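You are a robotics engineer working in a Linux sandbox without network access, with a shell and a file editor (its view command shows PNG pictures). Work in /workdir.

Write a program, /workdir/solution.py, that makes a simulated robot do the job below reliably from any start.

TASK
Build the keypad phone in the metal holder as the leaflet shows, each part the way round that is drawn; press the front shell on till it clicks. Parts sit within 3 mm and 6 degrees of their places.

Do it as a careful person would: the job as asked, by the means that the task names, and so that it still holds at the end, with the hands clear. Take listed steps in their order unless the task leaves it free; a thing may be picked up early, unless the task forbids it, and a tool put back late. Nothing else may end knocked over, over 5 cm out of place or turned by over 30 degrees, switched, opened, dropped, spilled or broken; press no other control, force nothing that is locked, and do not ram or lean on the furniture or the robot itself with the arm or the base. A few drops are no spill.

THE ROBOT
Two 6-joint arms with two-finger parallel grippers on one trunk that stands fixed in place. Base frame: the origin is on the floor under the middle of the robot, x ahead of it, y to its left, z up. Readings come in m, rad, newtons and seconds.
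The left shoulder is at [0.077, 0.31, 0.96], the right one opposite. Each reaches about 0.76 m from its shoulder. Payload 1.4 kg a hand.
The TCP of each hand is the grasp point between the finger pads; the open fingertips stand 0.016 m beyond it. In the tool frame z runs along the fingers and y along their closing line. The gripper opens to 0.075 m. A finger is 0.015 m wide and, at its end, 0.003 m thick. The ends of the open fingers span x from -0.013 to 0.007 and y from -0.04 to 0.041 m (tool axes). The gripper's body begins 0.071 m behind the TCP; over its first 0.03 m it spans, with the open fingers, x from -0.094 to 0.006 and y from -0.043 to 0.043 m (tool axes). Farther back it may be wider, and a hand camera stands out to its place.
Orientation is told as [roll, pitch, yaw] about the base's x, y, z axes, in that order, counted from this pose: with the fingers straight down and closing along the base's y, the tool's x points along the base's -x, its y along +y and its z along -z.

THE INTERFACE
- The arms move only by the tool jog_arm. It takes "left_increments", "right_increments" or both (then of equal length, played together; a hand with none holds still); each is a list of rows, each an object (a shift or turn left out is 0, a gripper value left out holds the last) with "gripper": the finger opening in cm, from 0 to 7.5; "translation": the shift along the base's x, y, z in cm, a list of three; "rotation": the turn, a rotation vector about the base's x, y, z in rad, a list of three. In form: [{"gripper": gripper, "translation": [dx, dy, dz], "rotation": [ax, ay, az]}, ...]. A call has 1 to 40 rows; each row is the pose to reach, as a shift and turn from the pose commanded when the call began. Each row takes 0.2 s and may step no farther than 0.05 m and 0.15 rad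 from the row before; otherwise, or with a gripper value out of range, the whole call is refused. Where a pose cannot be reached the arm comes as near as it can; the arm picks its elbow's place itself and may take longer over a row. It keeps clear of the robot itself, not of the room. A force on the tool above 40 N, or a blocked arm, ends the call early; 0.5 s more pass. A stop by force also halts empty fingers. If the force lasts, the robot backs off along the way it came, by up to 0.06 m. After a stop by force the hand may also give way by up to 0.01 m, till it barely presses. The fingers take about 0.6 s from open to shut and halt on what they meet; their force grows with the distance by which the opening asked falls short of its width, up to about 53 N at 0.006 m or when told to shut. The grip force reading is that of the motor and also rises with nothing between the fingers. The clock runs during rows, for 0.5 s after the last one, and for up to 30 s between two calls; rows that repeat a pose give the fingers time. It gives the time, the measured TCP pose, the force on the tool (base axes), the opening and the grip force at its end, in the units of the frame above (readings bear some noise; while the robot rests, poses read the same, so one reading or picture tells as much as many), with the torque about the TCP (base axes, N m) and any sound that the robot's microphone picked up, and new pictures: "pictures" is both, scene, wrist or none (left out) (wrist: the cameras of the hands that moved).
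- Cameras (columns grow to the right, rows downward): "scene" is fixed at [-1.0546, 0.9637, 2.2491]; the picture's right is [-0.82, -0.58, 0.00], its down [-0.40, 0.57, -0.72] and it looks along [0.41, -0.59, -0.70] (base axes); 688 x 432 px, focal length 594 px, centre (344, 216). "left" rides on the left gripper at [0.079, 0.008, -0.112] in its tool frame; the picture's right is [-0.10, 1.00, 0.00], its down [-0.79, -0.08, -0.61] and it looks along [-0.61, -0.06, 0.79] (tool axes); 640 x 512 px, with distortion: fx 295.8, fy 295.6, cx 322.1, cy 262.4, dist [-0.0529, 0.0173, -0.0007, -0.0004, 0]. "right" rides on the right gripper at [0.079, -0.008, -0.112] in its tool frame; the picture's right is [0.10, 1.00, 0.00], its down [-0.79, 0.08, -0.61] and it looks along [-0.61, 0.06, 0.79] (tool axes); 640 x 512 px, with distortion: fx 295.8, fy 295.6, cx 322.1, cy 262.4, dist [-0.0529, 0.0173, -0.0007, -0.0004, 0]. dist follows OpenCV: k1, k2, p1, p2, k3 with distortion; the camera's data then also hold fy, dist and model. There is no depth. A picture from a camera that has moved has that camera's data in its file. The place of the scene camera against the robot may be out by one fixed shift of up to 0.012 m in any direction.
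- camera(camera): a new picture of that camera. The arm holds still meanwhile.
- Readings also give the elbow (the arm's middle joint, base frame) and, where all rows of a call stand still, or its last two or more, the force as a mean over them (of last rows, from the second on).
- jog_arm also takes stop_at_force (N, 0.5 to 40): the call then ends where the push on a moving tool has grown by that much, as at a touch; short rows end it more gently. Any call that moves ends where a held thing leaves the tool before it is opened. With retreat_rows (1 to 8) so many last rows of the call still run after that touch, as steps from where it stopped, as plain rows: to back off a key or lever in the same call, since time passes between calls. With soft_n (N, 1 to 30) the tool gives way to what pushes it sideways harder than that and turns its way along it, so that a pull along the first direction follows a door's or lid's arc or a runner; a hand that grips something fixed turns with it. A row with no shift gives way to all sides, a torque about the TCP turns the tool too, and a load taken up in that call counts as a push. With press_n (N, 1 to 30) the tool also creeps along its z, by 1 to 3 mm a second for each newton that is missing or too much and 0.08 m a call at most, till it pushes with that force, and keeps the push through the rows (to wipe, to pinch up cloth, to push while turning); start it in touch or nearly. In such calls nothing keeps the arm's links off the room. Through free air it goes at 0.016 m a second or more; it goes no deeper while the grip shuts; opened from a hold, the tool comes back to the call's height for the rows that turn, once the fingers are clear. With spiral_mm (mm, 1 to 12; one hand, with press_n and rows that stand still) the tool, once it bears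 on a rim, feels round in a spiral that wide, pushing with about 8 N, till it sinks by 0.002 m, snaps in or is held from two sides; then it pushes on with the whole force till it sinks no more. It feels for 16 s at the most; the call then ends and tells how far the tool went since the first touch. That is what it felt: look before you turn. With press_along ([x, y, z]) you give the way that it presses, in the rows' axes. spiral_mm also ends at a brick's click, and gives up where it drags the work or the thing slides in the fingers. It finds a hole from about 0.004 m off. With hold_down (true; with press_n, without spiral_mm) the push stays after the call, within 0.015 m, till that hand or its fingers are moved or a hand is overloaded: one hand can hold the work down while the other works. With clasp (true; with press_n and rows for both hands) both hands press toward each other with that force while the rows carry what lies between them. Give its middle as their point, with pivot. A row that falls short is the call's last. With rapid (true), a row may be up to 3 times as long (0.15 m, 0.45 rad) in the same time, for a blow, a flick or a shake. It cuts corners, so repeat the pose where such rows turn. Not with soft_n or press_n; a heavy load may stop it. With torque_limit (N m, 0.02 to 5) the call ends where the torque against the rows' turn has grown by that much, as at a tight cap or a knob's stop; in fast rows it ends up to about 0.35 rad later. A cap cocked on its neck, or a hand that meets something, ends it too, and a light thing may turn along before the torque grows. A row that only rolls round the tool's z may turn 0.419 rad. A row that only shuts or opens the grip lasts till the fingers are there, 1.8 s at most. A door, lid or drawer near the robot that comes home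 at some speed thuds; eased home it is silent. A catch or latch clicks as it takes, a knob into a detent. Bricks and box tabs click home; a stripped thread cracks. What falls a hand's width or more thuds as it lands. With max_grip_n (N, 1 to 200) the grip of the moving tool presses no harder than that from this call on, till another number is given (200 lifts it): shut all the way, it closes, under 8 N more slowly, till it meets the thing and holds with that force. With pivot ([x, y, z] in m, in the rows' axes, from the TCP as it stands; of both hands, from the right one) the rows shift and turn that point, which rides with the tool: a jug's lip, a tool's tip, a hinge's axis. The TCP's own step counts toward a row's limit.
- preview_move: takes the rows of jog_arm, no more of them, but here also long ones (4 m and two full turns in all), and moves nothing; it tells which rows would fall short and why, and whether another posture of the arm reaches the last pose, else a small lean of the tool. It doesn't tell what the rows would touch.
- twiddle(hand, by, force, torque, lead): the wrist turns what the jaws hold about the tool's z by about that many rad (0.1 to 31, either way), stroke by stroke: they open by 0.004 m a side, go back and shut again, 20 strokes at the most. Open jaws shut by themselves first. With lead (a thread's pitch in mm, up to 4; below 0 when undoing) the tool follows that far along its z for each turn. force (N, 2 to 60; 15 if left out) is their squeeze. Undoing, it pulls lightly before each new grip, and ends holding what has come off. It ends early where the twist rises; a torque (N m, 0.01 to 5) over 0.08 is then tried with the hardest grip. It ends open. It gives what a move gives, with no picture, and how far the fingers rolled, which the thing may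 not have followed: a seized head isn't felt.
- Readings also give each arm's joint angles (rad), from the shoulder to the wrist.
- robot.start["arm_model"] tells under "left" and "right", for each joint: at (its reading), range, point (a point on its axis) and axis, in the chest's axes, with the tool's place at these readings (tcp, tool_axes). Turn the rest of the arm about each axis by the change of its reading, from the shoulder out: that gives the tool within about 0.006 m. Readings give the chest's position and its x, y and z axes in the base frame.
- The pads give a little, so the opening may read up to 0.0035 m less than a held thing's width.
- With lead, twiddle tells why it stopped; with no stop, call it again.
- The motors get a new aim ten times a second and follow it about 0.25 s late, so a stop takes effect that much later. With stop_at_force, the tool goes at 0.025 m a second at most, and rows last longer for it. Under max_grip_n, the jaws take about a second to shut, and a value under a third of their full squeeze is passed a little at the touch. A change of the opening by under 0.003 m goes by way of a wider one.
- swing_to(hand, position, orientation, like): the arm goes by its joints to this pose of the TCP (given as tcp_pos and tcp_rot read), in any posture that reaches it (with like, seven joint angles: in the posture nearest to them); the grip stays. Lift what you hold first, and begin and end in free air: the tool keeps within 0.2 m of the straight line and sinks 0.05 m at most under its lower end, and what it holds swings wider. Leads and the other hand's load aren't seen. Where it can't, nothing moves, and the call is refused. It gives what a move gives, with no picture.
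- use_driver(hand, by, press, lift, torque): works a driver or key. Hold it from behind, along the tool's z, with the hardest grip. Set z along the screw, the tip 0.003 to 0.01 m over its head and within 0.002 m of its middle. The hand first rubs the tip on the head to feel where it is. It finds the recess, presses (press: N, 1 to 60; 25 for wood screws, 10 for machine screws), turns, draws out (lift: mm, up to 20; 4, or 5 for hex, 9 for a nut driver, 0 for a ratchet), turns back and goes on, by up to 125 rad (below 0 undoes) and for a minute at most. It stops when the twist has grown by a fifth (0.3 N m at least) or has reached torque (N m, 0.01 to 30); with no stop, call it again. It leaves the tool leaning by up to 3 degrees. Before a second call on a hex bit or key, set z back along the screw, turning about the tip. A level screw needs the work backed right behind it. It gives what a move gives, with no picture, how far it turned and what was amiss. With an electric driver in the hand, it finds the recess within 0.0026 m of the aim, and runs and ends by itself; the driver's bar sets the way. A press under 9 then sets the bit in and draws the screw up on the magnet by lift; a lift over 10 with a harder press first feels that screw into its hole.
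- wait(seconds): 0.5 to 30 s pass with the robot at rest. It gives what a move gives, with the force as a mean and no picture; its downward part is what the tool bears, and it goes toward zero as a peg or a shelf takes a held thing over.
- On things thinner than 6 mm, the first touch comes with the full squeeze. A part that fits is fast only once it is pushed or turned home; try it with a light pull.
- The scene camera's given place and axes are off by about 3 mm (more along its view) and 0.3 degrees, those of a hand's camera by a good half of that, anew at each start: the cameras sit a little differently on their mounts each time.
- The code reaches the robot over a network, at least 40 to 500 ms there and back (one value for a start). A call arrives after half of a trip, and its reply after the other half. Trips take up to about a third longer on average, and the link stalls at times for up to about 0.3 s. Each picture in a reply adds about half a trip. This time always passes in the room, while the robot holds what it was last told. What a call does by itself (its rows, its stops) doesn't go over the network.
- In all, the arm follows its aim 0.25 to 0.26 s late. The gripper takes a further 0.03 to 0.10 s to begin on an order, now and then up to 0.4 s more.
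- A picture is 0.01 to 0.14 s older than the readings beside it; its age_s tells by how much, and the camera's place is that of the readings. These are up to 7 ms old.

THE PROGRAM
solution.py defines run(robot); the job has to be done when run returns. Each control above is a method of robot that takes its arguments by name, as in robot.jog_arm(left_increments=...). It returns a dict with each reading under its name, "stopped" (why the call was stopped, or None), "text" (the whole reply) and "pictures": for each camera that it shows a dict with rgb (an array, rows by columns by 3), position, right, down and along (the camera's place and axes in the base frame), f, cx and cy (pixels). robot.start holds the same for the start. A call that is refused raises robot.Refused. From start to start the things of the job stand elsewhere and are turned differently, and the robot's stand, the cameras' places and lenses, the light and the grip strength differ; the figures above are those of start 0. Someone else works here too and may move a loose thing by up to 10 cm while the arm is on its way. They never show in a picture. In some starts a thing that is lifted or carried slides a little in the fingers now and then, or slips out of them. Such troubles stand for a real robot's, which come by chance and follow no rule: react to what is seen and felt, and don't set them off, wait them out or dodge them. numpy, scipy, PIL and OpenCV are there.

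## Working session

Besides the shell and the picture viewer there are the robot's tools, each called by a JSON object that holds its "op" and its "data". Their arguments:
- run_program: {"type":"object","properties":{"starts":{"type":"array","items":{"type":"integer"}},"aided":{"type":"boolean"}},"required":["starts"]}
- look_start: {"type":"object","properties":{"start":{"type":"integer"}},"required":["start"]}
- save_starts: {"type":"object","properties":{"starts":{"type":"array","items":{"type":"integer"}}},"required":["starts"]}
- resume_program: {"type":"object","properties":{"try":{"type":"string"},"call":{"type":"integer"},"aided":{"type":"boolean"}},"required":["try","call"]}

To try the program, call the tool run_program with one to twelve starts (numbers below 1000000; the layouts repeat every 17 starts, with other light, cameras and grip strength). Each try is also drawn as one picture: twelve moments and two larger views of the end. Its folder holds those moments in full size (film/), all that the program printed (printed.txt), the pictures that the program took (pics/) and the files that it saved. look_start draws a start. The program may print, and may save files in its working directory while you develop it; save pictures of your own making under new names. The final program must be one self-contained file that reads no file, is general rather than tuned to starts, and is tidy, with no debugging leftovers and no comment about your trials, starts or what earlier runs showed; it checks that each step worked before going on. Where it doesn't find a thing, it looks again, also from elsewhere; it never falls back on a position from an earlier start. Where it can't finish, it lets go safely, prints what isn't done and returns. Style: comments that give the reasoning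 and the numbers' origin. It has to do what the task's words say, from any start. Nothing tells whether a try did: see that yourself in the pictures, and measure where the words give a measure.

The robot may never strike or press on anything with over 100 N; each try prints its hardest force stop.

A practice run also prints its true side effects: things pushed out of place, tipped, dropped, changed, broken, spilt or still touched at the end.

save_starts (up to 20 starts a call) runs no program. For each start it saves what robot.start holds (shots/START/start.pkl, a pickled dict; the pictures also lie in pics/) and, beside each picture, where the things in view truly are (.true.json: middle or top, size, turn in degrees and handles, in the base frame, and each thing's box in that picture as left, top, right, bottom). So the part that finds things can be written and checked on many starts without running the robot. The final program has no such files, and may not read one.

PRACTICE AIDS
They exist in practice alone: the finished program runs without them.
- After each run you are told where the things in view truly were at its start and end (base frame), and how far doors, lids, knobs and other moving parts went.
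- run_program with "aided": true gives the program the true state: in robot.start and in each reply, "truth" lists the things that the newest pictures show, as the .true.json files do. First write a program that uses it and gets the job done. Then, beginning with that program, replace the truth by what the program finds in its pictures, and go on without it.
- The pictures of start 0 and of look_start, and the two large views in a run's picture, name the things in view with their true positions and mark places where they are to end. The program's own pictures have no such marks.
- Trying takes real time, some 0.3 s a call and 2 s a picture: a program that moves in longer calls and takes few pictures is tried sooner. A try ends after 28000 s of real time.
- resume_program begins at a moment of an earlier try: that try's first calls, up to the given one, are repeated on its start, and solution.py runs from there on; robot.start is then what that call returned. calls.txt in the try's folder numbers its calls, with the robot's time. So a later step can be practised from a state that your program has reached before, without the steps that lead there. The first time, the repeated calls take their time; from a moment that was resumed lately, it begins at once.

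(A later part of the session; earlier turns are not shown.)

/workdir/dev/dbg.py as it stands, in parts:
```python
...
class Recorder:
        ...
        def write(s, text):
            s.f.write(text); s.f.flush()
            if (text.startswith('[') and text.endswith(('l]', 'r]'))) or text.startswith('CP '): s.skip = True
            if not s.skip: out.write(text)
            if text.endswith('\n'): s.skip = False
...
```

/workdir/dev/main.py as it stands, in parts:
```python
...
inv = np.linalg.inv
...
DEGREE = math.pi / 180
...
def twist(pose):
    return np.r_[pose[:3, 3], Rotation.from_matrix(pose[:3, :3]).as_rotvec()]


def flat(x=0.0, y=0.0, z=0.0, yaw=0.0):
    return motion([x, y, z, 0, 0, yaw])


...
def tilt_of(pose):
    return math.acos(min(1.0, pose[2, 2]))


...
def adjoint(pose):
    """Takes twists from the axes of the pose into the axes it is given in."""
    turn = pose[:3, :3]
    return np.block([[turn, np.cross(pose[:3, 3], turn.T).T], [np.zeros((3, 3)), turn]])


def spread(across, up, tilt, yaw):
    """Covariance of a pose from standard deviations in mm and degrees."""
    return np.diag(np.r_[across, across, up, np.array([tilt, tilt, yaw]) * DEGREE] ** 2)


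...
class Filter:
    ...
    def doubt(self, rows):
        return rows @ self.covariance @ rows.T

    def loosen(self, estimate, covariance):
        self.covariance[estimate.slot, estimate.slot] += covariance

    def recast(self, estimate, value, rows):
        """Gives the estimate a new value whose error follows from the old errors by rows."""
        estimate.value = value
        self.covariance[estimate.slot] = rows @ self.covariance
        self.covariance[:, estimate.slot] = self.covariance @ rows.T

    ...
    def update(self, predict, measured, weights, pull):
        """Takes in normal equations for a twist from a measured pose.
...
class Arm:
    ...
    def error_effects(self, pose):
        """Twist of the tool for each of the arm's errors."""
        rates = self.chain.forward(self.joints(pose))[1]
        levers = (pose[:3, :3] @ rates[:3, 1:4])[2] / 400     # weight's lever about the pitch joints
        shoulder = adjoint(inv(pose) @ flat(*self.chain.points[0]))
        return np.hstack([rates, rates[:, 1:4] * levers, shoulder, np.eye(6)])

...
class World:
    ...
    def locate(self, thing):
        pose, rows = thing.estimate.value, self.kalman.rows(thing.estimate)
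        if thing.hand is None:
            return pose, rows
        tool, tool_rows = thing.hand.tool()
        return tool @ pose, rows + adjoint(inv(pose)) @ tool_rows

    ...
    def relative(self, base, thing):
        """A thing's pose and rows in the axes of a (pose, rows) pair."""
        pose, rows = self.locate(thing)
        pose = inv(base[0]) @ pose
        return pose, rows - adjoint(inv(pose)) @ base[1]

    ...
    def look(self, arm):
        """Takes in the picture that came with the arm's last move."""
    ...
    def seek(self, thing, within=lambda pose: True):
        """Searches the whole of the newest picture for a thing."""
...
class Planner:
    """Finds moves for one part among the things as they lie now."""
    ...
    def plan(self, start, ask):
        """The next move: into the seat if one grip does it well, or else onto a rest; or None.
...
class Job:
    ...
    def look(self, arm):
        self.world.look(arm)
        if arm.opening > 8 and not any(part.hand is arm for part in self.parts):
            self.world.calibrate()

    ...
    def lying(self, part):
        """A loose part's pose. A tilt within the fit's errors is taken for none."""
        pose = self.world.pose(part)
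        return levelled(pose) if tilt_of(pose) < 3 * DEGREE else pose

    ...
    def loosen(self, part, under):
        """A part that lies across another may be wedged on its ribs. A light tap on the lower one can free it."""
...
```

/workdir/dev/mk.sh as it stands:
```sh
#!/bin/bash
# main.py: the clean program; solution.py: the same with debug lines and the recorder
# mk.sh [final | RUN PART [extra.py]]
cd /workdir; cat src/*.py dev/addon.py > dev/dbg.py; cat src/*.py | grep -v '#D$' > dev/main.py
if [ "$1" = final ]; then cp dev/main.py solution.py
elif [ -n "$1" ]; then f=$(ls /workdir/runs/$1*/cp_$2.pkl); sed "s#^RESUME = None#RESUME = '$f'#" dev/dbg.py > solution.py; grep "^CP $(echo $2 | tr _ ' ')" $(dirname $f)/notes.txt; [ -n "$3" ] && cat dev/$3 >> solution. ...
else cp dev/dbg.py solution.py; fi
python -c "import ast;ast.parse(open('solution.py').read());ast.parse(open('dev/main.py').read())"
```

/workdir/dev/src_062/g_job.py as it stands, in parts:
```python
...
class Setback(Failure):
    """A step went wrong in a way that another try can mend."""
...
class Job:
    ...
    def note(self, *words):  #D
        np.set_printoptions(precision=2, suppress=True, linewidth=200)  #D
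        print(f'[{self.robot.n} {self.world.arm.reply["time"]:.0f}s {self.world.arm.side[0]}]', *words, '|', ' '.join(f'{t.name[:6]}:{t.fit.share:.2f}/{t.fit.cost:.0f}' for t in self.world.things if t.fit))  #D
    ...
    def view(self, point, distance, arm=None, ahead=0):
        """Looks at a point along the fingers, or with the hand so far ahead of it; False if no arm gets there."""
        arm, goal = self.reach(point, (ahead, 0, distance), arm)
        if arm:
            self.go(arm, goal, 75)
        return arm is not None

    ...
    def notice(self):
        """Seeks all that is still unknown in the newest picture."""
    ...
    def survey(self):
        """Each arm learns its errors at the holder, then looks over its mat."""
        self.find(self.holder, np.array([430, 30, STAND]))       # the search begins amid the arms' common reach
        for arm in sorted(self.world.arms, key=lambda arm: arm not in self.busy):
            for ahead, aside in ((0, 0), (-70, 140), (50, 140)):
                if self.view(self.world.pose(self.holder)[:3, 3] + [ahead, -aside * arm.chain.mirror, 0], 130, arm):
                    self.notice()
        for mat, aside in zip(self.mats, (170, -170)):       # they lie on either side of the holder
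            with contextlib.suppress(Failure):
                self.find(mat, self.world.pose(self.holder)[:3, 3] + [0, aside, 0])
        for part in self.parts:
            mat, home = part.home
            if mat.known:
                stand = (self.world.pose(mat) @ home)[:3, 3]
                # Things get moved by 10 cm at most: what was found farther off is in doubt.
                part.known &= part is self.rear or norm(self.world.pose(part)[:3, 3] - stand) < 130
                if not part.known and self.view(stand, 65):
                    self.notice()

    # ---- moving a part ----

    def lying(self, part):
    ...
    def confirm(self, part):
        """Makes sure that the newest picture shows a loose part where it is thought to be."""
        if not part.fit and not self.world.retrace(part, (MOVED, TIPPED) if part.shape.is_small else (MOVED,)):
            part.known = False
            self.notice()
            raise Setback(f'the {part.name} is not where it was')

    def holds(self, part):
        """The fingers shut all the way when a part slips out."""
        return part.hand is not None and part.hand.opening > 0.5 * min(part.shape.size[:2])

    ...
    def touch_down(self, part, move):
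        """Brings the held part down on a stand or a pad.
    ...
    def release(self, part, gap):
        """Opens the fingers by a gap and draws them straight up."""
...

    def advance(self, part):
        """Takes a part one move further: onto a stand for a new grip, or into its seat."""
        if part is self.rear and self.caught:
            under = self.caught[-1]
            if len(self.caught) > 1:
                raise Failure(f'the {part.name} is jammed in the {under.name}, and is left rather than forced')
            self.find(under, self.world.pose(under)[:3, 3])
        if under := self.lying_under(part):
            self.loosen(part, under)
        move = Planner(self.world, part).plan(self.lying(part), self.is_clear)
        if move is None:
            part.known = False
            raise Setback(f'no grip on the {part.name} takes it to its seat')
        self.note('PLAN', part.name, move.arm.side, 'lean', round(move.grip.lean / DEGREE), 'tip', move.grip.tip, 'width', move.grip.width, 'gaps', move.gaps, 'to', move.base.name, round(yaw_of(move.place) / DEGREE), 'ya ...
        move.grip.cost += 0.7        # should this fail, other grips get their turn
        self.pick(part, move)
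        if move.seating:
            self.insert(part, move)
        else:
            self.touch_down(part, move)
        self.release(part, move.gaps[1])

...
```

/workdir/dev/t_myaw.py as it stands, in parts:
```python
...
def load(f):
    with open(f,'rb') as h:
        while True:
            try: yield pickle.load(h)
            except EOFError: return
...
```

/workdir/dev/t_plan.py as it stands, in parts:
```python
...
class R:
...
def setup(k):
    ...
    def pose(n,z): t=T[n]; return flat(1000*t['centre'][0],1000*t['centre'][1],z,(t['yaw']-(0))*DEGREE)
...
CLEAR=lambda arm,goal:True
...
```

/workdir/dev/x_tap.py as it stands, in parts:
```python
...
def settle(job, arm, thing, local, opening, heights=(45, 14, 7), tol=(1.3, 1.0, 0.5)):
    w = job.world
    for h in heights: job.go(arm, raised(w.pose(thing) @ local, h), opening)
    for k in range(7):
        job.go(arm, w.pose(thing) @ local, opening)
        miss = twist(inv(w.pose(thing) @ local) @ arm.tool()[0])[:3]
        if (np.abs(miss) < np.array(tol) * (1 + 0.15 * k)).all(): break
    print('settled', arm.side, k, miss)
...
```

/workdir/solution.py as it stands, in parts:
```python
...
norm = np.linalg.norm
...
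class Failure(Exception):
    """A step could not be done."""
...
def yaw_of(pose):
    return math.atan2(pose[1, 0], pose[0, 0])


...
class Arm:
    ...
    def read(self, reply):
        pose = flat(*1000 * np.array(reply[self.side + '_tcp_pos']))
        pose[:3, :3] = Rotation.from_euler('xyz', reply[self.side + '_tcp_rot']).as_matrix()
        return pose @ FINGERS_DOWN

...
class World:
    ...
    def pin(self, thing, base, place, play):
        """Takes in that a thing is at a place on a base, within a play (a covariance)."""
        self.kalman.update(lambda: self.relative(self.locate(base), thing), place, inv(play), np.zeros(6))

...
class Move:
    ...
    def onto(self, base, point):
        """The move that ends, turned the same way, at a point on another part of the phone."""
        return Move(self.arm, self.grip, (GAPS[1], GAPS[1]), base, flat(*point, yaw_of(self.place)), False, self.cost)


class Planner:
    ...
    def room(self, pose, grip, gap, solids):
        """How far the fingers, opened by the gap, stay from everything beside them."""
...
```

```bash
cd /workdir; cat dev/replay.py | head -60; ls dev/x_*.py; cat dev/addon.py
```

```text
import pickle, glob, json, sys, time, cv2, numpy as np
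sys.path.insert(0,'/workdir/dev')
np.set_printoptions(precision=2,suppress=True,linewidth=190)
def read_log(run):
    d=glob.glob(f'/workdir/runs/{run}')[0]; L=[]
    with open(d+'/log.pkl','rb') as f:
        while True:
            try: L.append(pickle.load(f))
            except EOFError: break
    return d,L
class End(BaseException): pass
class Replay:
    class Refused(Exception): pass
    def __init__(s,run):
        s.d,s.L=read_log(run); s.n=0; s.files={}
        for h in('left','right','scene'):
            F=sorted(glob.glob(f'{s.d}/pics/*_{h}.png'),key=lambda f:int(f.split('/')[-1].split('_')[0]))
            for l,f in zip([l for l in s.L if h in l[3]['pictures']],F): s.files[l[0],h]=f
        s.at={l[0]:l for l in s.L}; s.start=s.reply(0)
    def index(s): pass
    def reply(s,n):
        k,name,kw,r,t=s.L[0] if n==0 else s.at[n]; r=dict(r)
        r['pictures']={h:dict(p,rgb=cv2.imread(s.files[k,h])[:,:,::-1].copy()) for h,p in r['pictures'].items()}
        return r
    def __getattr__(s,name):
        if name.startswith('_'): raise AttributeError(name)
        def call(**k):
            s.n+=1
            if name=='preview_move' and s.n in s.at and s.at[s.n][1]!=name:
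                s.n-=1; return {'text':'every row is in reach'}
            while name!='preview_move' and s.n in s.at and s.at[s.n][1]=='preview_move': s.n+=1
            if s.n not in s.at: raise End('log ends')
            kk=s.at[s.n][2]
            if s.at[s.n][1]!=name or set(kk)!=set(k): raise End(f'diverged at {s.n}: {set(kk)} vs {set(k)}')
            return s.reply(s.n)
        return call
NAMES={'rear shell':'rear shell','small battery':'battery','loudspeaker':'loudspeaker','rear camera':'rear camera','vibration motor':'motor','torch module':'torch','main board':'main board','display module':'display','earpiece':'earpiece','keypad':'keypad','front shell':'front shell'}
def truth(start):
    T={}
    for f in glob.glob(f'/workdir/shots/{start%17}/pics/*.true.json'):
        for t in json.load(open(f))['things']:
            if t['name'] in NAMES: T[NAMES[t['name']]]=t
    return T
def overlay(world,scale=2,things=None):
    from dbg import mapped,inv
    pic=world.picture; im=cv2.resize(pic.rgb.astype(np.uint8),None,fx=scale,fy=scale,interpolation=cv2.INTER_CUBIC)
    cam=inv(world.arm.camera()[0])
    for t in things or world.things:
        if not t.known: continue
        pose=cam@world.pose(t); shown=world.visibility(t,pose)(pose)
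        if not len(shown): continue
        for i,p in zip(shown,pic.project(mapped(pose,t.shape.points[shown]))):
            c=(255,255,0) if t.fit is None else (0,255,0) if i in t.fit.found else (255,0,255)
            u=np.round((p+.5)*scale-.5).astype(int); im[u[1],u[0]]=c
            if scale>1: im[u[1]:u[1]+2,u[0]:u[0]+2]=c
    return im
def save(f,im): cv2.imwrite(f,np.ascontiguousarray(im[:,:,::-1]))
def tile(ims,c):
    h=max(i.shape[0] for i in ims); w=max(i.shape[1] for i in ims); r=(len(ims)+c-1)//c
    M=np.zeros((h*r,w*c,3),np.uint8)
dev/x_e.py
dev/x_e1.py
dev/x_e2.py
dev/x_e3.py
dev/x_e4.py
dev/x_first.py
dev/x_glide.py
dev/x_hyst.py
dev/x_lib.py
dev/x_motor.py
dev/x_moved.py
dev/x_oldstrain.py
dev/x_only.py
dev/x_peel.py
dev/x_peel2.py
dev/x_plan.py
dev/x_pull.py
dev/x_roll.py
dev/x_snap.py
dev/x_stop.py
dev/x_tap.py
dev/x_tap_.py
dev/x_two.py
dev/x_upto.py


# ---- development only ----
import pickle, sys, time, traceback, glob, os
RESUME = None
LIMIT = 12
def checkpoint(job, name):
    w = job.world
    if not isinstance(job.robot, Recorder): return
    start = dict(job.robot.start); start['pictures'] = {h: {a: b for a, b in p.items() if a != 'rgb'} for h, p in start['pictures'].items()}
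    state = dict(start=start, n=job.robot.n, cov=w.kalman.covariance, values=[e.value for e in w.kalman.estimates], busy=[a.side for a in job.busy], arm=w.arm.side,
                 things={t.name: (t.known, getattr(t, 'installed', False)) for t in w.things},
                 arms=[{k: getattr(a, k) for k in ('reading', 'opening', 'command', 'sag', 'effects', 'landings')} for a in w.arms], time=w.arm.reply['time'])
    pickle.dump(state, open(f'cp_{name.replace(" ", "_")}.pkl', 'wb'))
    print(f'CP {name} call {job.robot.n}')
def load_state(robot, file):
    s = pickle.load(open(file, 'rb')); now = robot.__dict__.get('now', robot.start); robot.start = s['start']; job = Job(robot); w = job.world
    w.kalman.covariance = s['cov']
    for e, v in zip(w.kalman.estimates, s['values']): e.value = v
    for t in w.things: t.known, t.installed = s['things'][t.name]
    for a, d in zip(w.arms, s['arms']): a.__dict__.update(d); a.reply = dict(a.reply, time=s['time'])
    job.busy = [a for a in w.arms if a.side in s['busy']]; w.arm = [a for a in w.arms if a.side == s['arm']][0]; robot.n = s['n']
    job.motor.is_newly_found = not job.motor.installed
    if 'time' in now: print('resumed', now['time'], s['time'], (w.arm.read(now) - w.arm.reading)[:3, 3].round(2))
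    return job
def restore(job):
    return load_state(job.robot, RESUME) if RESUME else job
class Recorder:
    def __init__(s, robot):
        s.robot = robot; s.start = robot.start; s.Refused = robot.Refused; s.n = 0; s.f = open('log.pkl', 'wb'); s.dump('start', {}, robot.start)
    def dump(s, name, k, r):
        r = dict(r); r['pictures'] = {h: {a: b for a, b in p.items() if a != 'rgb'} for h, p in r.get('pictures', {}).items()}
        pickle.dump((s.n, name, k, r, time.time()), s.f); s.f.flush()
    def __getattr__(s, name):
        def call(**k):
            r = getattr(s.robot, name)(**k); s.n += 1; s.dump(name, k, r); return r
        return call
_look = World.look
def _collect(w, arm):
    _look(w, arm)
    if isinstance(arm.robot, Recorder):
        with open('col.pkl', 'ab') as f:
            pickle.dump(dict(n=arm.robot.n, side=arm.side, data={k: v for k, v in arm.reply['pictures'][arm.side].items() if k != 'rgb'}, cam=arm.camera()[0], mount=arm.mount.value, opening=arm.opening,
                things={t.name: (w.pose(t), t.hand is not None, getattr(t, 'installed', False), t.fit.share if t.fit else 0) for t in w.things if t.known}), f)
World.look = _collect
_run = run
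def run(robot):
    t = time.time(); out = sys.stdout
    rec = Recorder(robot)
    if RESUME: rec.now, rec.start = rec.start, pickle.load(open(RESUME, 'rb'))['start']
    class Tee:
        def __init__(s): s.f = open('notes.txt', 'w'); s.skip = False
        def write(s, text):
            s.f.write(text); s.f.flush()
            if (text.startswith('[') and text.endswith(('l]', 'r]'))) or text.startswith('CP '): s.skip = True
            if not s.skip: out.write(text)
            if text.endswith('\n'): s.skip = False
        def flush(s): pass
    sys.stdout = Tee()
    try: _run(rec)
    except Exception: print(traceback.format_exc()[-700:])
    finally: sys.stdout = out
    print('real seconds', round(time.time() - t))
```

```bash
cd /workdir; cat > dev/t_153.py <<'EOF'
from t_plan import *
job=setup(0); w=job.world; P={p.name:p for p in job.parts}; truth0={t:w.pose(t) for t in w.things}
arm=w.arms[1]
for t in w.things: t.known=False
def show(n):
    f=f'/workdir/runs/067_start153/pics/{n}_right'; d=json.load(open(f+'.json')); d['rgb']=cv2.imread(f+'.png')[:,:,::-1].copy()
    cam=flat(*1000*np.array(d['position'])); cam[:3,:3]=Rotation.from_matrix(np.c_[d['right'],d['down'],d['along']]).as_matrix()
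    arm.reading=cam@inv(arm.mount.value); arm.effects=arm.error_effects(arm.reading); arm.reply={'pictures':{'right':d}}; w.look(arm)
show(194)
print(w.seek(job.holder)); 
# as in the run, the holder's place in the room is known from the survey
w.kalman.update(lambda:w.locate(job.holder),truth0[job.holder],inv(spread(1,.3,.2,.3)),np.zeros(6))
for n in ('rear shell','battery','torch'):
    p=P[n]; pose,rows=w.locate(p.parent); w.kalman.recast(p.estimate,pose@p.seats[0],adjoint(inv(p.seats[0]))@rows); w.kalman.loosen(p.estimate,spread(.3,.2,.3,.3)); p.known=p.installed=True
sp=P['loudspeaker']; sp.lying=6,12
for n in (194,198,201,204):
    show(n); sp.known=False; ok=w.seek(sp,job.is_free)
    o=inv(w.pose(P['battery'])@flat(z=6.7))@w.pose(sp); m=Planner(w,sp).plan(job.lying(sp),CLEAR)
    print(n,ok,twist(o)[:3],round(tilt_of(o)/DEGREE,1),np.sqrt(np.diag(w.kalman.doubt(w.relative(w.locate(P['battery']),sp)[1]))),m)
EOF
cd dev; python t_153.py; cat x_motor.py x_upto.py x_only.py
```

```text
True
194 True [-0.5  19.42 -3.54] 1.1 [1.29 2.78 4.67 0.03 0.03 0.03] None
198 True [-0.63 18.91 -3.47] 0.7 [1.22 2.72 4.61 0.03 0.03 0.03] None
201 True [-0.49 19.3  -3.57] 0.4 [1.22 2.79 4.59 0.03 0.03 0.03] None
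204 True [-0.48 18.61 -3.6 ] 0.5 [1.17 2.75 4.58 0.03 0.03 0.03] None

_dump = Recorder.dump
def dump(s, name, k, r):
    _dump(s, name, k, r)
    T = r.get('truth') or ()
    for t in (T['things'] if isinstance(T, dict) else T):
        if 'motor' in str(t.get('name')):
            with open('motor.txt', 'a') as f: f.write(f'{s.n} {r.get("time")} {r.get("left_grip_width")} { {a: b for a, b in t.items() if a not in ("name", "box", "size")} }\n')
Recorder.dump = dump
_install = Job.install
def install(self, part):
    if part.name in ('torch', 'loudspeaker'): return
    if part.name == 'rear camera': raise Failure('stop')
    _install(self, part)
Job.install = install

_cp = checkpoint
def checkpoint(job, name):
    _cp(job, name)
    if name == UPTO: raise Failure('stop')

_install = Job.install
def install(self, part):
    if part is not self.rear: raise Failure('stop')
    _install(self, part)
Job.install = install
```

```bash
cd /workdir; cat dev/ed.py; python - <<'EOF'
import re
f='/workdir/src/g_job.py'; s=open(f).read()
def sub(a,b):
    global s
    assert s.count(a)==1,(a,s.count(a)); s=s.replace(a,b)
sub('''        mat, home = part.home
        if part is self.rear:
            self.notice()        # it may lie across another part
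        elif part.shape.is_small and mat.known:
            # Pictures leave a small part's height in doubt by 2 mm; the stand under it does not.
            offset = inv(world.pose(mat) @ home) @ world.pose(part)
            if norm(offset[:3, 3]) < 7 and offset[2, 3] > -4:
                self.note('stand', offset[:3, 3])  #D
                world.pin(part, mat, home @ flat(*offset[:2, 3], 0, yaw_of(offset)), spread(50, 0.1, 0.3, 50))
''','''        self.settle(part)
        if part is self.rear:
            self.notice()        # it may lie across another part
''')
sub('''    def holds(self, part):
''','''    def settle(self, part):
        """Pictures leave a small part's height in doubt by 2 mm and more; a stand or a pad under it does not."""
        if part.shape.is_small:
            world, (pad, point) = self.world, part.pad
            for base, place, radius in ((*part.home, 7), (pad, flat(*point), 13)):       # half the shield's width
                offset = inv(world.pose(base) @ place) @ world.pose(part)
                if base.known and norm(offset[:3, 3]) < radius and offset[2, 3] > -4:
                    self.note('stand', base.name, offset[:3, 3])  #D
                    world.pin(part, base, place @ flat(*offset[:2, 3], 0, yaw_of(offset)), spread(50, 0.1, 0.3, 50))

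    def holds(self, part):
''')
sub('''        move = Planner(self.world, part).plan(self.lying(part), self.is_clear)
        if move is None:
            part.known = False
            raise Setback(f'no grip on the {part.name} takes it to its seat')
''','''        move = self.choose(part)
''')
sub('''    def advance(self, part):
''','''    def choose(self, part):
        """The part's next move; if there is none, each hand first looks at the part from nearer.

        One view cannot tell low from far, and a part that seems sunk into what
        it lies on leaves the fingers no room.
        """
        for arm in (None, *sorted(self.world.arms, key=lambda arm: arm not in self.busy)):
            if arm and self.view(self.world.pose(part)[:3, 3], 55, arm, ahead=30):
                self.confirm(part)
                self.settle(part)
                self.note('CLOSER', self.world.pose(part)[:3, 3], tilt_of(self.world.pose(part)) / DEGREE)  #D
            if move := Planner(self.world, part).plan(self.lying(part), self.is_clear):
                return move
        part.known = False
        raise Setback(f'no grip on the {part.name} takes it to its seat')

    def advance(self, part):
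''')
open(f,'w').write(s)
EOF
cat > dev/x_lost.py <<'EOF'

LIMIT = 30
_insert = Job.insert
SPOTS = {'torch': (6, -14), 'loudspeaker': (0, 18), 'motor': (-9, 17), 'rear camera': (8, 2)}
def insert(self, part, move):
    if part.name in SPOTS:
        back = move.onto(part.pad[0], (*SPOTS.pop(part.name), 6.7))
        self.touch_down(part, back); self.release(part, 2.5); part.known = False
        raise Setback('TEST: forgotten')
    _insert(self, part, move)
Job.insert = insert
_install = Job.install
def install(self, part):
    if part.name == 'main board': raise Failure('stop')
    _install(self, part)
Job.install = install
EOF
bash dev/mk.sh; cat dev/x_lost.py >> solution.py
```

```text
def sub(f,a,b):
    f='/workdir/src/'+f; s=open(f).read(); assert s.count(a)==1,(f,s.count(a),a); open(f,'w').write(s.replace(a,b))
```

{"op": "run_program", "data": {"starts": [153,149,143]}}

```text
start 153: the program ran to its end; ended at 1048 s after 360 calls; force stops 0; side effects: none; picture: runs/068_start153/film.png
truly, at the start (base frame, m): rear shell middle [0.523, 0.0, 0.758], turned 159.0 degrees; small battery middle [0.386, 0.19, 0.755], turned 89.0 degrees; loudspeaker middle [0.466, 0.189, 0.755], turned -1.0 degrees; rear camera middle [0.521, 0.188, 0.755], turned -91.0 degrees; vibration motor middle [0.576, 0.187, 0.755], turned -91.0 degrees; torch module middle [0.535, 0.103, 0.755], turned -1.0 degrees; main board middle [0.483, -0.125, 0.754], turned -92.0 degrees; display module middle [0.459, -0.219, 0.754], turned 88.0 degrees; earpiece middle [0.534, -0.222, 0.754], turned -92.0 degrees; keypad middle [0.614, -0.225, 0.756], turned -92.0 degrees; front shell middle [0.638, -0.134, 0.75], turned -92.0 degrees; parts rest middle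 [0.561, -0.178, 0.746], turned -92.0 degrees; mended phone middle [0.455, -0.36, 0.748], turned -86.0 degrees; parts rest middle [0.476, 0.144, 0.746], turned -91.0 degrees; boxed charger middle [0.595, -0.36, 0.749], turned -95.0 degrees
truly, at the end (base frame, m): rear shell middle [0.505, -0.02, 0.756], turned -90.0 degrees; small battery middle [0.482, -0.02, 0.755], turned -90.0 degrees; loudspeaker middle [0.52, -0.019, 0.755], turned 90.0 degrees; rear camera middle [0.538, -0.01, 0.755], turned 180.0 degrees; vibration motor middle [0.538, -0.029, 0.755], turned -90.0 degrees; torch module middle [0.554, -0.019, 0.755], turned 90.0 degrees; main board middle [0.483, -0.125, 0.754], turned -92.0 degrees; display module middle [0.459, -0.219, 0.754], turned 88.0 degrees; earpiece middle [0.534, -0.222, 0.754], turned -92.0 degrees; keypad middle [0.614, -0.225, 0.756], turned -92.0 degrees; front shell middle [0.638, -0.134, 0.75], turned -92.0 degrees; brown mailer left front ear middle [0.376, -0.555, 0.741], turned to -0.0 degrees (shut 90.0, open 0.0); mended phone middle [0.455, -0.36, 0.748], turned -86.0 degrees; brown mailer left inner wall middle [0.455, -0.481, 0.741], turned to -0.0 degrees (shut 90.0, open 0.0); brown mailer left wall top middle [0.455, -0.512, 0.741], turned to -0.0 degrees (shut 90.0, open 0.0); brown mailer left outer wall middle [0.455, -0.545, 0.741], turned to -0.0 degrees (shut 90.0, open 0.0)
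truly, parts that move: brown mailer left front ear turns from 90 (shut) to 0 (open) degrees: -0 at the start, -0 to -0 on the way, -0 at the end; brown mailer left inner wall turns from 90 (shut) to 0 (open) degrees: -0 at the start, -0 to -0 on the way, -0 at the end; brown mailer left wall top turns from 90 (shut) to 0 (open) degrees: -0 at the start, -0 to -0 on the way, -0 at the end; brown mailer left outer wall turns from 90 (shut) to 0 (open) degrees: -0 at the start, -0 to -0 on the way, -0 at the end; brown mailer front wall turns from 90 (shut) to 0 (open) degrees: 0 at the start, 0 to 0 on the way, 0 at the end
Trying again: TEST: forgotten.
Trying again: the torch is not where it was.
Trying again: TEST: forgotten.
Trying again: the right arm cannot reach.
Trying again: the loudspeaker is not where it was.
Trying again: the loudspeaker is not where it was.
Trying again: the loudspeaker is not where it was.
Trying again: the loudspeaker is not where it was.
Trying again: TEST: forgotten.
Trying again: TEST: forgotten.
Giving up: stop. Not done: fitting the main board, fitting the earpiece, fitting the display, fitting the keypad, fitting the front shell, pressing the front shell on.
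real seconds 1627

start 149: the program ran to its end; ended at 753 s after 265 calls; force stops 0; side effects: none; picture: runs/068_start149/film.png
truly, at the start (base frame, m): rear shell middle [0.271, 0.03, 0.757], turned -108.0 degrees; small battery middle [0.265, 0.24, 0.755], turned 90.0 degrees; loudspeaker middle [0.345, 0.24, 0.755], turned 0.0 degrees; rear camera middle [0.4, 0.24, 0.755], turned -90.0 degrees; vibration motor middle [0.455, 0.24, 0.755], turned -90.0 degrees; torch module middle [0.415, 0.155, 0.755], turned 0.0 degrees; main board middle [0.25, -0.12, 0.754], turned -92.0 degrees; display module middle [0.227, -0.215, 0.754], turned 88.0 degrees; earpiece middle [0.302, -0.217, 0.754], turned -92.0 degrees; keypad middle [0.382, -0.22, 0.756], turned -92.0 degrees; front shell middle [0.399, -0.102, 0.75], turned -98.0 degrees; parts rest middle [0.329, -0.173, 0.746], turned -92.0 degrees; mended phone middle [0.305, -0.31, 0.748], turned -86.0 degrees; boxed charger middle [0.445, -0.31, 0.749], turned -95.0 degrees; brown mailer left inner wall middle [0.305, -0.431, 0.741], turned to -0.0 degrees (shut 90.0, open 0.0); leaflet middle [0.664, -0.068, 0.873], turned -88.0 degrees
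truly, at the end (base frame, m): rear shell middle [0.355, 0.03, 0.756], turned -90.0 degrees; small battery middle [0.332, 0.03, 0.755], turned -90.0 degrees; loudspeaker middle [0.37, 0.03, 0.755], turned 90.0 degrees; rear camera middle [0.388, 0.039, 0.755], turned -90.0 degrees; vibration motor middle [0.388, 0.02, 0.755], turned -90.0 degrees; torch module middle [0.403, 0.03, 0.755], turned 90.0 degrees; main board middle [0.25, -0.12, 0.754], turned -92.0 degrees; display module middle [0.227, -0.215, 0.754], turned 88.0 degrees; earpiece middle [0.302, -0.217, 0.754], turned -92.0 degrees; keypad middle [0.382, -0.22, 0.756], turned -92.0 degrees; front shell middle [0.399, -0.102, 0.75], turned -98.0 degrees; brown mailer left inner wall middle [0.305, -0.431, 0.741], turned to -0.0 degrees (shut 90.0, open 0.0); brown mailer left wall top middle [0.305, -0.463, 0.741], turned to -0.0 degrees (shut 90.0, open 0.0); brown mailer left outer wall middle [0.305, -0.495, 0.741], turned to -0.0 degrees (shut 90.0, open 0.0); mended phone middle [0.305, -0.31, 0.748], turned -86.0 degrees; brown mailer left front ear middle [0.226, -0.505, 0.741], turned to -0.0 degrees (shut 90.0, open 0.0)
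truly, parts that move: brown mailer left inner wall turns from 90 (shut) to 0 (open) degrees: -0 at the start, -0 to -0 on the way, -0 at the end; brown mailer left wall top turns from 90 (shut) to 0 (open) degrees: -0 at the start, -0 to -0 on the way, -0 at the end; brown mailer left outer wall turns from 90 (shut) to 0 (open) degrees: -0 at the start, -0 to -0 on the way, -0 at the end; brown mailer left front ear turns from 90 (shut) to 0 (open) degrees: -0 at the start, -0 to -0 on the way, -0 at the end; brown mailer left back ear turns from 90 (shut) to 0 (open) degrees: 0 at the start, 0 to 0 on the way, 0 at the end
Trying again: TEST: forgotten.
Trying again: TEST: forgotten.
Trying again: TEST: forgotten.
Trying again: TEST: forgotten.
Giving up: stop. Not done: fitting the main board, fitting the earpiece, fitting the display, fitting the keypad, fitting the front shell, pressing the front shell on.
real seconds 1184

start 143: the program ran to its end; ended at 753 s after 267 calls; force stops 0; side effects: none; picture: runs/068_start143/film.png
truly, at the start (base frame, m): rear shell middle [0.413, 0.231, 0.758], turned 103.0 degrees; small battery middle [0.344, 0.324, 0.755], turned 94.0 degrees; loudspeaker middle [0.424, 0.329, 0.755], turned 4.0 degrees; rear camera middle [0.479, 0.333, 0.755], turned -86.0 degrees; vibration motor middle [0.534, 0.337, 0.755], turned -86.0 degrees; torch module middle [0.5, 0.25, 0.755], turned 4.0 degrees; main board middle [0.409, 0.019, 0.754], turned -101.0 degrees; display module middle [0.371, -0.07, 0.754], turned 79.0 degrees; earpiece middle [0.445, -0.085, 0.754], turned -101.0 degrees; keypad middle [0.524, -0.1, 0.756], turned -101.0 degrees; front shell middle [0.545, 0.008, 0.75], turned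 110.0 degrees; brown mailer left front ear middle [0.326, -0.405, 0.741], turned to -0.0 degrees (shut 90.0, open 0.0); brown mailer left outer wall middle [0.405, -0.395, 0.741], turned to -0.0 degrees (shut 90.0, open 0.0); brown mailer left wall top middle [0.405, -0.362, 0.741], turned to -0.0 degrees (shut 90.0, open 0.0); brown mailer front wall middle [0.325, -0.515, 0.741], turned to 0.0 degrees (shut 90.0, open 0.0); brown mailer left inner wall middle [0.405, -0.331, 0.741], turned to -0.0 degrees (shut 90.0, open 0.0)
truly, at the end (base frame, m): rear shell middle [0.455, 0.13, 0.756], turned -90.0 degrees; small battery middle [0.432, 0.13, 0.755], turned -90.0 degrees; loudspeaker middle [0.47, 0.13, 0.755], turned 90.0 degrees; rear camera middle [0.488, 0.139, 0.755], turned -90.0 degrees; vibration motor middle [0.488, 0.12, 0.755], turned -90.0 degrees; torch module middle [0.504, 0.13, 0.755], turned 90.0 degrees; main board middle [0.409, 0.019, 0.754], turned -101.0 degrees; display module middle [0.371, -0.07, 0.754], turned 79.0 degrees; earpiece middle [0.445, -0.085, 0.754], turned -101.0 degrees; keypad middle [0.524, -0.1, 0.756], turned -101.0 degrees; front shell middle [0.545, 0.008, 0.75], turned 110.0 degrees; brown mailer left front ear middle [0.326, -0.405, 0.741], turned to -0.0 degrees (shut 90.0, open 0.0); brown mailer front wall middle [0.325, -0.515, 0.741], turned to 0.0 degrees (shut 90.0, open 0.0); brown mailer left outer wall middle [0.405, -0.395, 0.741], turned to -0.0 degrees (shut 90.0, open 0.0); brown mailer left wall top middle [0.405, -0.362, 0.741], turned to -0.0 degrees (shut 90.0, open 0.0); brown mailer middle [0.405, -0.515, 0.741], turned -90.0 degrees
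truly, parts that move: brown mailer left front ear turns from 90 (shut) to 0 (open) degrees: -0 at the start, -0 to -0 on the way, -0 at the end; brown mailer left outer wall turns from 90 (shut) to 0 (open) degrees: -0 at the start, -0 to -0 on the way, -0 at the end; brown mailer left wall top turns from 90 (shut) to 0 (open) degrees: -0 at the start, -0 to -0 on the way, -0 at the end; brown mailer front wall turns from 90 (shut) to 0 (open) degrees: 0 at the start, 0 to 0 on the way, 0 at the end; brown mailer left inner wall turns from 90 (shut) to 0 (open) degrees: -0 at the start, -0 to -0 on the way, -0 at the end; brown mailer right front ear turns from 90 (shut) to 0 (open) degrees: -0 at the start, -0 to -0 on the way, -0 at the end
Trying again: TEST: forgotten.
Trying again: TEST: forgotten.
Trying again: TEST: forgotten.
Trying again: TEST: forgotten.
Giving up: stop. Not done: fitting the main board, fitting the earpiece, fitting the display, fitting the keypad, fitting the front shell, pressing the front shell on.
real seconds 1182
```

```bash
cd /workdir; bash dev/mk.sh final; for r in 153 149 143; do echo == $r; grep -n "CLOSER\|found\|stand \|Trying\|PLAN\|SEAT\|slid" runs/068_start$r/notes.txt | sed -n '/TEST/,$p' | cut -d'|' -f1 | cut -c1-200; done
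```

```text
== 153
123:Trying again: TEST: forgotten.
125:[108 324s r] found torch [463.7  -33.52 752.93] 90.5 0.8 {'outline': np.float64(0.7407407407407407), 'mark': np.float64(0.7916666666666666)} 
127:[110 332s r] CLOSER [461.84 -34.33 756.83] 0.8444708297753625 
128:[113 332s r] PLAN torch right lean 25 tip 2.9 width 16.2 gaps (4.5, 1.6) to rear shell 180 yaw 0 cost 4.9 
134:Trying again: the torch is not where it was.
136:[121 358s r] found torch [464.02 -32.44 753.15] 89.6 2.6 {'outline': np.float64(0.8333333333333334), 'mark': np.float64(0.7916666666666666)} 
138:[123 366s r] CLOSER [462.9  -32.87 755.74] 0.8976774276277177 
139:[126 366s r] PLAN torch right lean 25 tip 3.6 width 16.2 gaps (4.5, 1.6) to rear shell 180 yaw 0 cost 6.3 
178:[151 451s r] SEAT torch [ 0.22 -0.09  0.25] 0.27 [0.2  0.15 0.31 0.36] 
180:[155 460s r] PLAN loudspeaker left lean 25 tip 3.6 width 24.0 gaps (4.5, 4.5) to rear shell 0 yaw -92 cost 4.4 
182:[156 468s l] stand left mat [-0.06 -0.07 -0.07] 
197:Trying again: TEST: forgotten.
199:[173 516s r] found loudspeaker [495.34 -23.44 754.56] 89.6 2.2 {'outline': np.float64(0.896551724137931), 'mark': np.float64(1.0)} 
201:[175 525s r] stand battery [-0.45 11.72 -0.35] 
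202:[175 525s r] CLOSER [492.86 -24.41 758.43] 0.09761079868538862 
203:[178 525s r] PLAN loudspeaker right lean 20 tip 2.9 width 24.0 gaps (4.5, 4.5) to rear shell 180 yaw 0 cost 1.4 
205:[179 533s r] stand battery [-0.35 11.42 -0.  ] 
207:Trying again: the right arm cannot reach.
208:[184 539s r] PLAN loudspeaker right lean 35 tip 2.9 width 24.0 gaps (4.5, 4.5) to rear shell 180 yaw -1 cost 15.0 
210:[185 548s r] stand battery [0.07 8.72 4.25] 
212:Trying again: the loudspeaker is not where it was.
214:[190 560s r] found loudspeaker [493.75 -23.18 754.31] 89.2 1.9 {'outline': np.float64(0.896551724137931), 'mark': np.float64(1.0)} 
216:[192 568s r] stand battery [-0.29 11.34  0.12] 
217:[192 568s r] CLOSER [490.97 -24.26 758.46] 0.1275556707531921 
218:[195 568s r] PLAN loudspeaker right lean 20 tip 3.6 width 24.0 gaps (4.5, 4.5) to rear shell 180 yaw -1 cost 1.9 
220:[196 577s r] stand battery [-0.31 11.37  0.  ] 
223:Trying again: the loudspeaker is not where it was.
225:[202 592s r] found loudspeaker [493.8  -22.95 754.02] 89.9 1.9 {'outline': np.float64(0.8735632183908046), 'mark': np.float64(1.0)} 
227:[204 600s r] stand battery [-0.45 11.68 -0.46] 
228:[204 600s r] CLOSER [491.03 -24.12 758.47] 0.1329857920693601 
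229:[207 600s r] PLAN loudspeaker right lean 20 tip 2.9 width 24.0 gaps (4.5, 4.5) to rear shell 180 yaw 0 cost 2.1 
231:[208 608s r] stand battery [-0.31 11.33 -0.  ] 
233:[209 612s r] found loudspeaker [ 522.85 -130.94  745.74] 100.7 13.9 {'outline': np.float64(0.6091954022988506), 'mark': np.float64(0.9117647058823529)} 
234:Trying again: the loudspeaker is not where it was.
236:[212 624s r] found loudspeaker [492.13 -21.66 755.64] 90.1 2.2 {'outline': np.float64(0.9080459770114943), 'mark': np.float64(1.0)} 
237:Trying again: the loudspeaker is not where it was.
238:[216 626s r] PLAN loudspeaker right lean 20 tip 3.6 width 24.0 gaps (4.5, 4.5) to rear shell 180 yaw 0 cost 2.6 
240:[217 634s r] stand battery [-0.36 11.18 -0.05] 
265:[235 684s r] SEAT loudspeaker [ 0.    0.23 -0.02] 0.5 [-0.6  -0.16  0.57  0.13] 
267:[243 692s r] PLAN motor left lean 20 tip 2.9 width 12.0 gaps (4.5, 4.5) to battery 0 yaw -1 cost 0.9 
269:[244 701s l] stand left mat [ 0.17  0.49 -1.02] 
284:[254 731s l] slid [ 0.14  0.57  0.17  0.04 -0.01 -0.  ] 0.38461538461538464 
287:[261 744s l] PLAN motor right lean 20 tip 3.6 width 12.0 gaps (4.5, 4.5) to rear shell 0 yaw 0 cost 3.0 
289:[262 753s r] stand battery [1.69 2.43 0.38] 
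308:Trying again: TEST: forgotten.
310:[280 798s r] found motor [494.32 -11.8  752.26] 77.2 4.8 {'outline': np.float64(0.875), 'mark': np.float64(1.0)} 
312:[283 806s r] CLOSER [492.4  -12.48 754.92] 2.56402752379907 
314:[286 824s l] CLOSER [490.25 -13.52 758.29] 2.267507998205458 
315:[290 832s l] PLAN motor right lean 25 tip 2.9 width 12.0 gaps (4.5, 4.5) to rear shell 0 yaw 0 cost 3.0 
349:[313 905s r] SEAT motor [-0.31 -0.23  0.35] 0.42 [0.21 0.44 0.49 0.26] 
351:[317 914s r] PLAN rear camera left lean 25 tip 2.9 width 12.0 gaps (4.5, 1.6) to rear shell 90 yaw -1 cost 5.7 
353:[318 922s l] stand left mat [0.09 0.08 0.  ] 
368:Trying again: TEST: forgotten.
370:[334 969s r] found rear camera [479.19 -30.8  752.33] 2.3 7.4 {'outline': np.float64(0.9259259259259259), 'mark': np.float64(1.0)} 
372:[336 978s r] stand battery [ 8.46 -1.47 -3.7 ] 
373:[336 978s r] CLOSER [476.17 -32.52 758.55] 0.2600627442545907 
374:[339 978s r] PLAN rear camera right lean 25 tip 2.9 width 12.0 gaps (4.5, 1.6) to rear shell 0 yaw 91 cost 4.7 
376:[340 988s r] stand battery [ 9.53 -3.6  -0.01] 
401:[359 1041s r] SEAT rear camera [-0.18  0.22  0.03] 0.31 [0.04 0.01 0.02 0.06] 
== 149
93:Trying again: TEST: forgotten.
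95:[83 245s l] found torch [314.53  16.88 752.97] 87.3 14.9 {'outline': np.float64(0.7962962962962963), 'mark': np.float64(1.0)} 
97:[85 255s l] CLOSER [313.65  17.73 756.55] 14.10872892877674 
98:[93 263s l] PLAN torch left lean -5 tip 3.6 width 16.2 gaps (1.6, 1.6) to rear shell 180 yaw -2 cost 10.8 
138:[119 350s l] SEAT torch [0.06 0.15 0.93] 0.2 [0.83 0.62 1.02 1.23] 
140:[122 350s l] PLAN loudspeaker left lean 10 tip 2.9 width 24.0 gaps (4.5, 4.5) to rear shell 180 yaw -90 cost 1.3 
142:[123 358s l] stand left mat [-0.06 -0.2   0.12] 
157:Trying again: TEST: forgotten.
159:[138 398s l] found loudspeaker [348.96  25.93 753.13] 88.0 4.8 {'outline': np.float64(0.47674418604651164), 'mark': np.float64(0.9411764705882353)} 
161:[140 408s l] stand battery [-0.08 11.8  -2.41] 
162:[140 408s l] CLOSER [347.47  26.76 758.55] 0.6568657565612015 
163:[143 408s l] PLAN loudspeaker left lean 15 tip 2.9 width 24.0 gaps (4.5, 4.5) to rear shell 180 yaw -2 cost 1.1 
165:[144 415s l] stand battery [-0.48 11.16 -0.  ] 
204:[169 489s l] SEAT loudspeaker [-0.16 -0.07  0.13] 0.19 [ 0.05 -0.23  0.2   0.48] 
206:[172 489s l] PLAN motor left lean 10 tip 2.9 width 12.0 gaps (4.5, 4.5) to rear shell 0 yaw 0 cost 0.8 
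208:[173 496s l] stand left mat [-0.15  0.41 -0.73] 
223:Trying again: TEST: forgotten.
225:[188 533s l] found motor [347.55  36.49 752.15] 13.3 6.7 {'outline': np.float64(0.6666666666666666), 'mark': np.float64(1.0)} 
227:[190 542s l] CLOSER [346.16  37.64 759.18] 10.356467931053105 
228:[193 542s l] PLAN motor left lean 15 tip 2.9 width 12.0 gaps (4.5, 4.5) to rear shell 0 yaw 0 cost 1.1 
256:[213 603s l] SEAT motor [-0.24 -0.08 -0.14] 0.3 [-0.02 -0.13 -0.26 -0.15] 
258:[216 603s l] PLAN rear camera left lean 10 tip 2.9 width 12.0 gaps (4.5, 1.6) to rear shell 90 yaw 0 cost 1.7 
260:[217 611s l] stand left mat [-0.16  0.03  0.18] 
283:Trying again: TEST: forgotten.
285:[236 663s l] found rear camera [335.1   19.89 752.4 ] 1.6 15.6 {'outline': np.float64(1.0), 'mark': np.float64(1.0)} 
287:[238 673s l] stand battery [ 8.36 -3.84 -2.42] 
288:[238 673s l] CLOSER [332.48  21.58 758.7 ] 1.102485347630186 
289:[241 673s l] PLAN rear camera left lean 15 tip 2.9 width 12.0 gaps (4.5, 1.6) to rear shell 90 yaw 0 cost 2.0 
291:[242 682s l] stand battery [ 7.11 -5.55 -0.04] 
324:[264 746s l] SEAT rear camera [-0.34 -0.07  0.33] 0.45 [ 0.31 -0.01  0.35  0.68] 
== 143
108:Trying again: TEST: forgotten.
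110:[98 285s l] found torch [416.64 123.19 752.72] 89.7 15.6 {'outline': np.float64(0.8888888888888888), 'mark': np.float64(0.9583333333333334)} 
112:[100 293s l] CLOSER [415.09 123.82 757.84] 16.387518717492362 
113:[103 293s l] PLAN torch left lean 10 tip 3.6 width 16.2 gaps (4.5, 1.6) to rear shell 180 yaw 0 cost 2.8 
127:[113 326s l] slid [ 0.14  1.5   2.38  0.16 -0.01 -0.  ] 0.5769230769230769 
150:[127 369s l] SEAT torch [0.31 0.06 0.68] 0.44 [0.58 0.39 0.78 0.97] 
152:[130 369s l] PLAN loudspeaker left lean 10 tip 2.9 width 24.0 gaps (4.5, 4.5) to rear shell 180 yaw -86 cost 1.3 
154:[131 377s l] stand left mat [-0.17 -0.02 -0.11] 
173:Trying again: TEST: forgotten.
176:[150 427s l] found loudspeaker [449.09 129.22 756.25] 88.9 4.0 {'outline': np.float64(0.813953488372093), 'mark': np.float64(1.0)} 
177:[153 427s l] PLAN loudspeaker left lean -5 tip 3.6 width 24.0 gaps (1.6, 4.5) to rear shell 180 yaw -1 cost 3.8 
179:[154 433s l] stand battery [ 0.93 12.05 -1.73] 
208:[174 489s l] SEAT loudspeaker [ 0.26 -0.32  0.43] 0.5 [ 0.51 -0.11  0.34  0.96] 
210:[177 489s l] PLAN motor left lean 10 tip 2.9 width 12.0 gaps (4.5, 4.5) to rear shell 0 yaw 4 cost 0.9 
212:[178 496s l] stand left mat [-0.07  0.36 -0.77] 
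229:Trying again: TEST: forgotten.
231:[194 537s l] found motor [447.29 138.23 752.17] 12.6 6.2 {'outline': np.float64(0.5), 'mark': np.float64(1.0)} 
233:[196 545s l] CLOSER [446.85 138.43 754.73] 4.834942406967864 
235:[199 563s r] stand battery [-7.8   9.61 -0.73] 
236:[199 563s r] CLOSER [445.85 139.   758.67] 0.560437141526741 
237:[203 572s r] PLAN motor left lean 15 tip 2.9 width 12.0 gaps (4.5, 4.5) to rear shell 0 yaw 1 cost 1.1 
239:[204 580s l] stand battery [-7.75  9.38 -0.04] 
264:[222 629s l] SEAT motor [ 0.06 -0.15  0.15] 0.18 [0.11 0.12 0.18 0.18] 
266:[225 629s l] PLAN rear camera left lean 10 tip 2.9 width 12.0 gaps (4.5, 1.6) to rear shell 90 yaw 5 cost 1.7 
268:[226 637s l] stand left mat [-0.12  0.09  0.17] 
283:Trying again: TEST: forgotten.
285:[241 676s l] found rear camera [435.75 122.15 752.43] 0.4 15.7 {'outline': np.float64(1.0), 'mark': np.float64(1.0)} 
287:[243 685s l] stand battery [ 9.16 -2.05 -3.42] 
288:[243 685s l] CLOSER [432.73 123.31 758.66] 1.1001704066374463 
289:[246 685s l] PLAN rear camera left lean 15 tip 2.9 width 12.0 gaps (4.5, 1.6) to rear shell 90 yaw 0 cost 2.0 
291:[247 693s l] stand battery [ 8.56 -4.24 -0.04] 
318:[266 746s l] SEAT rear camera [-0.09 -0.49  0.24] 0.6 [ 0.55  0.03 -0.08  0.44] 
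```

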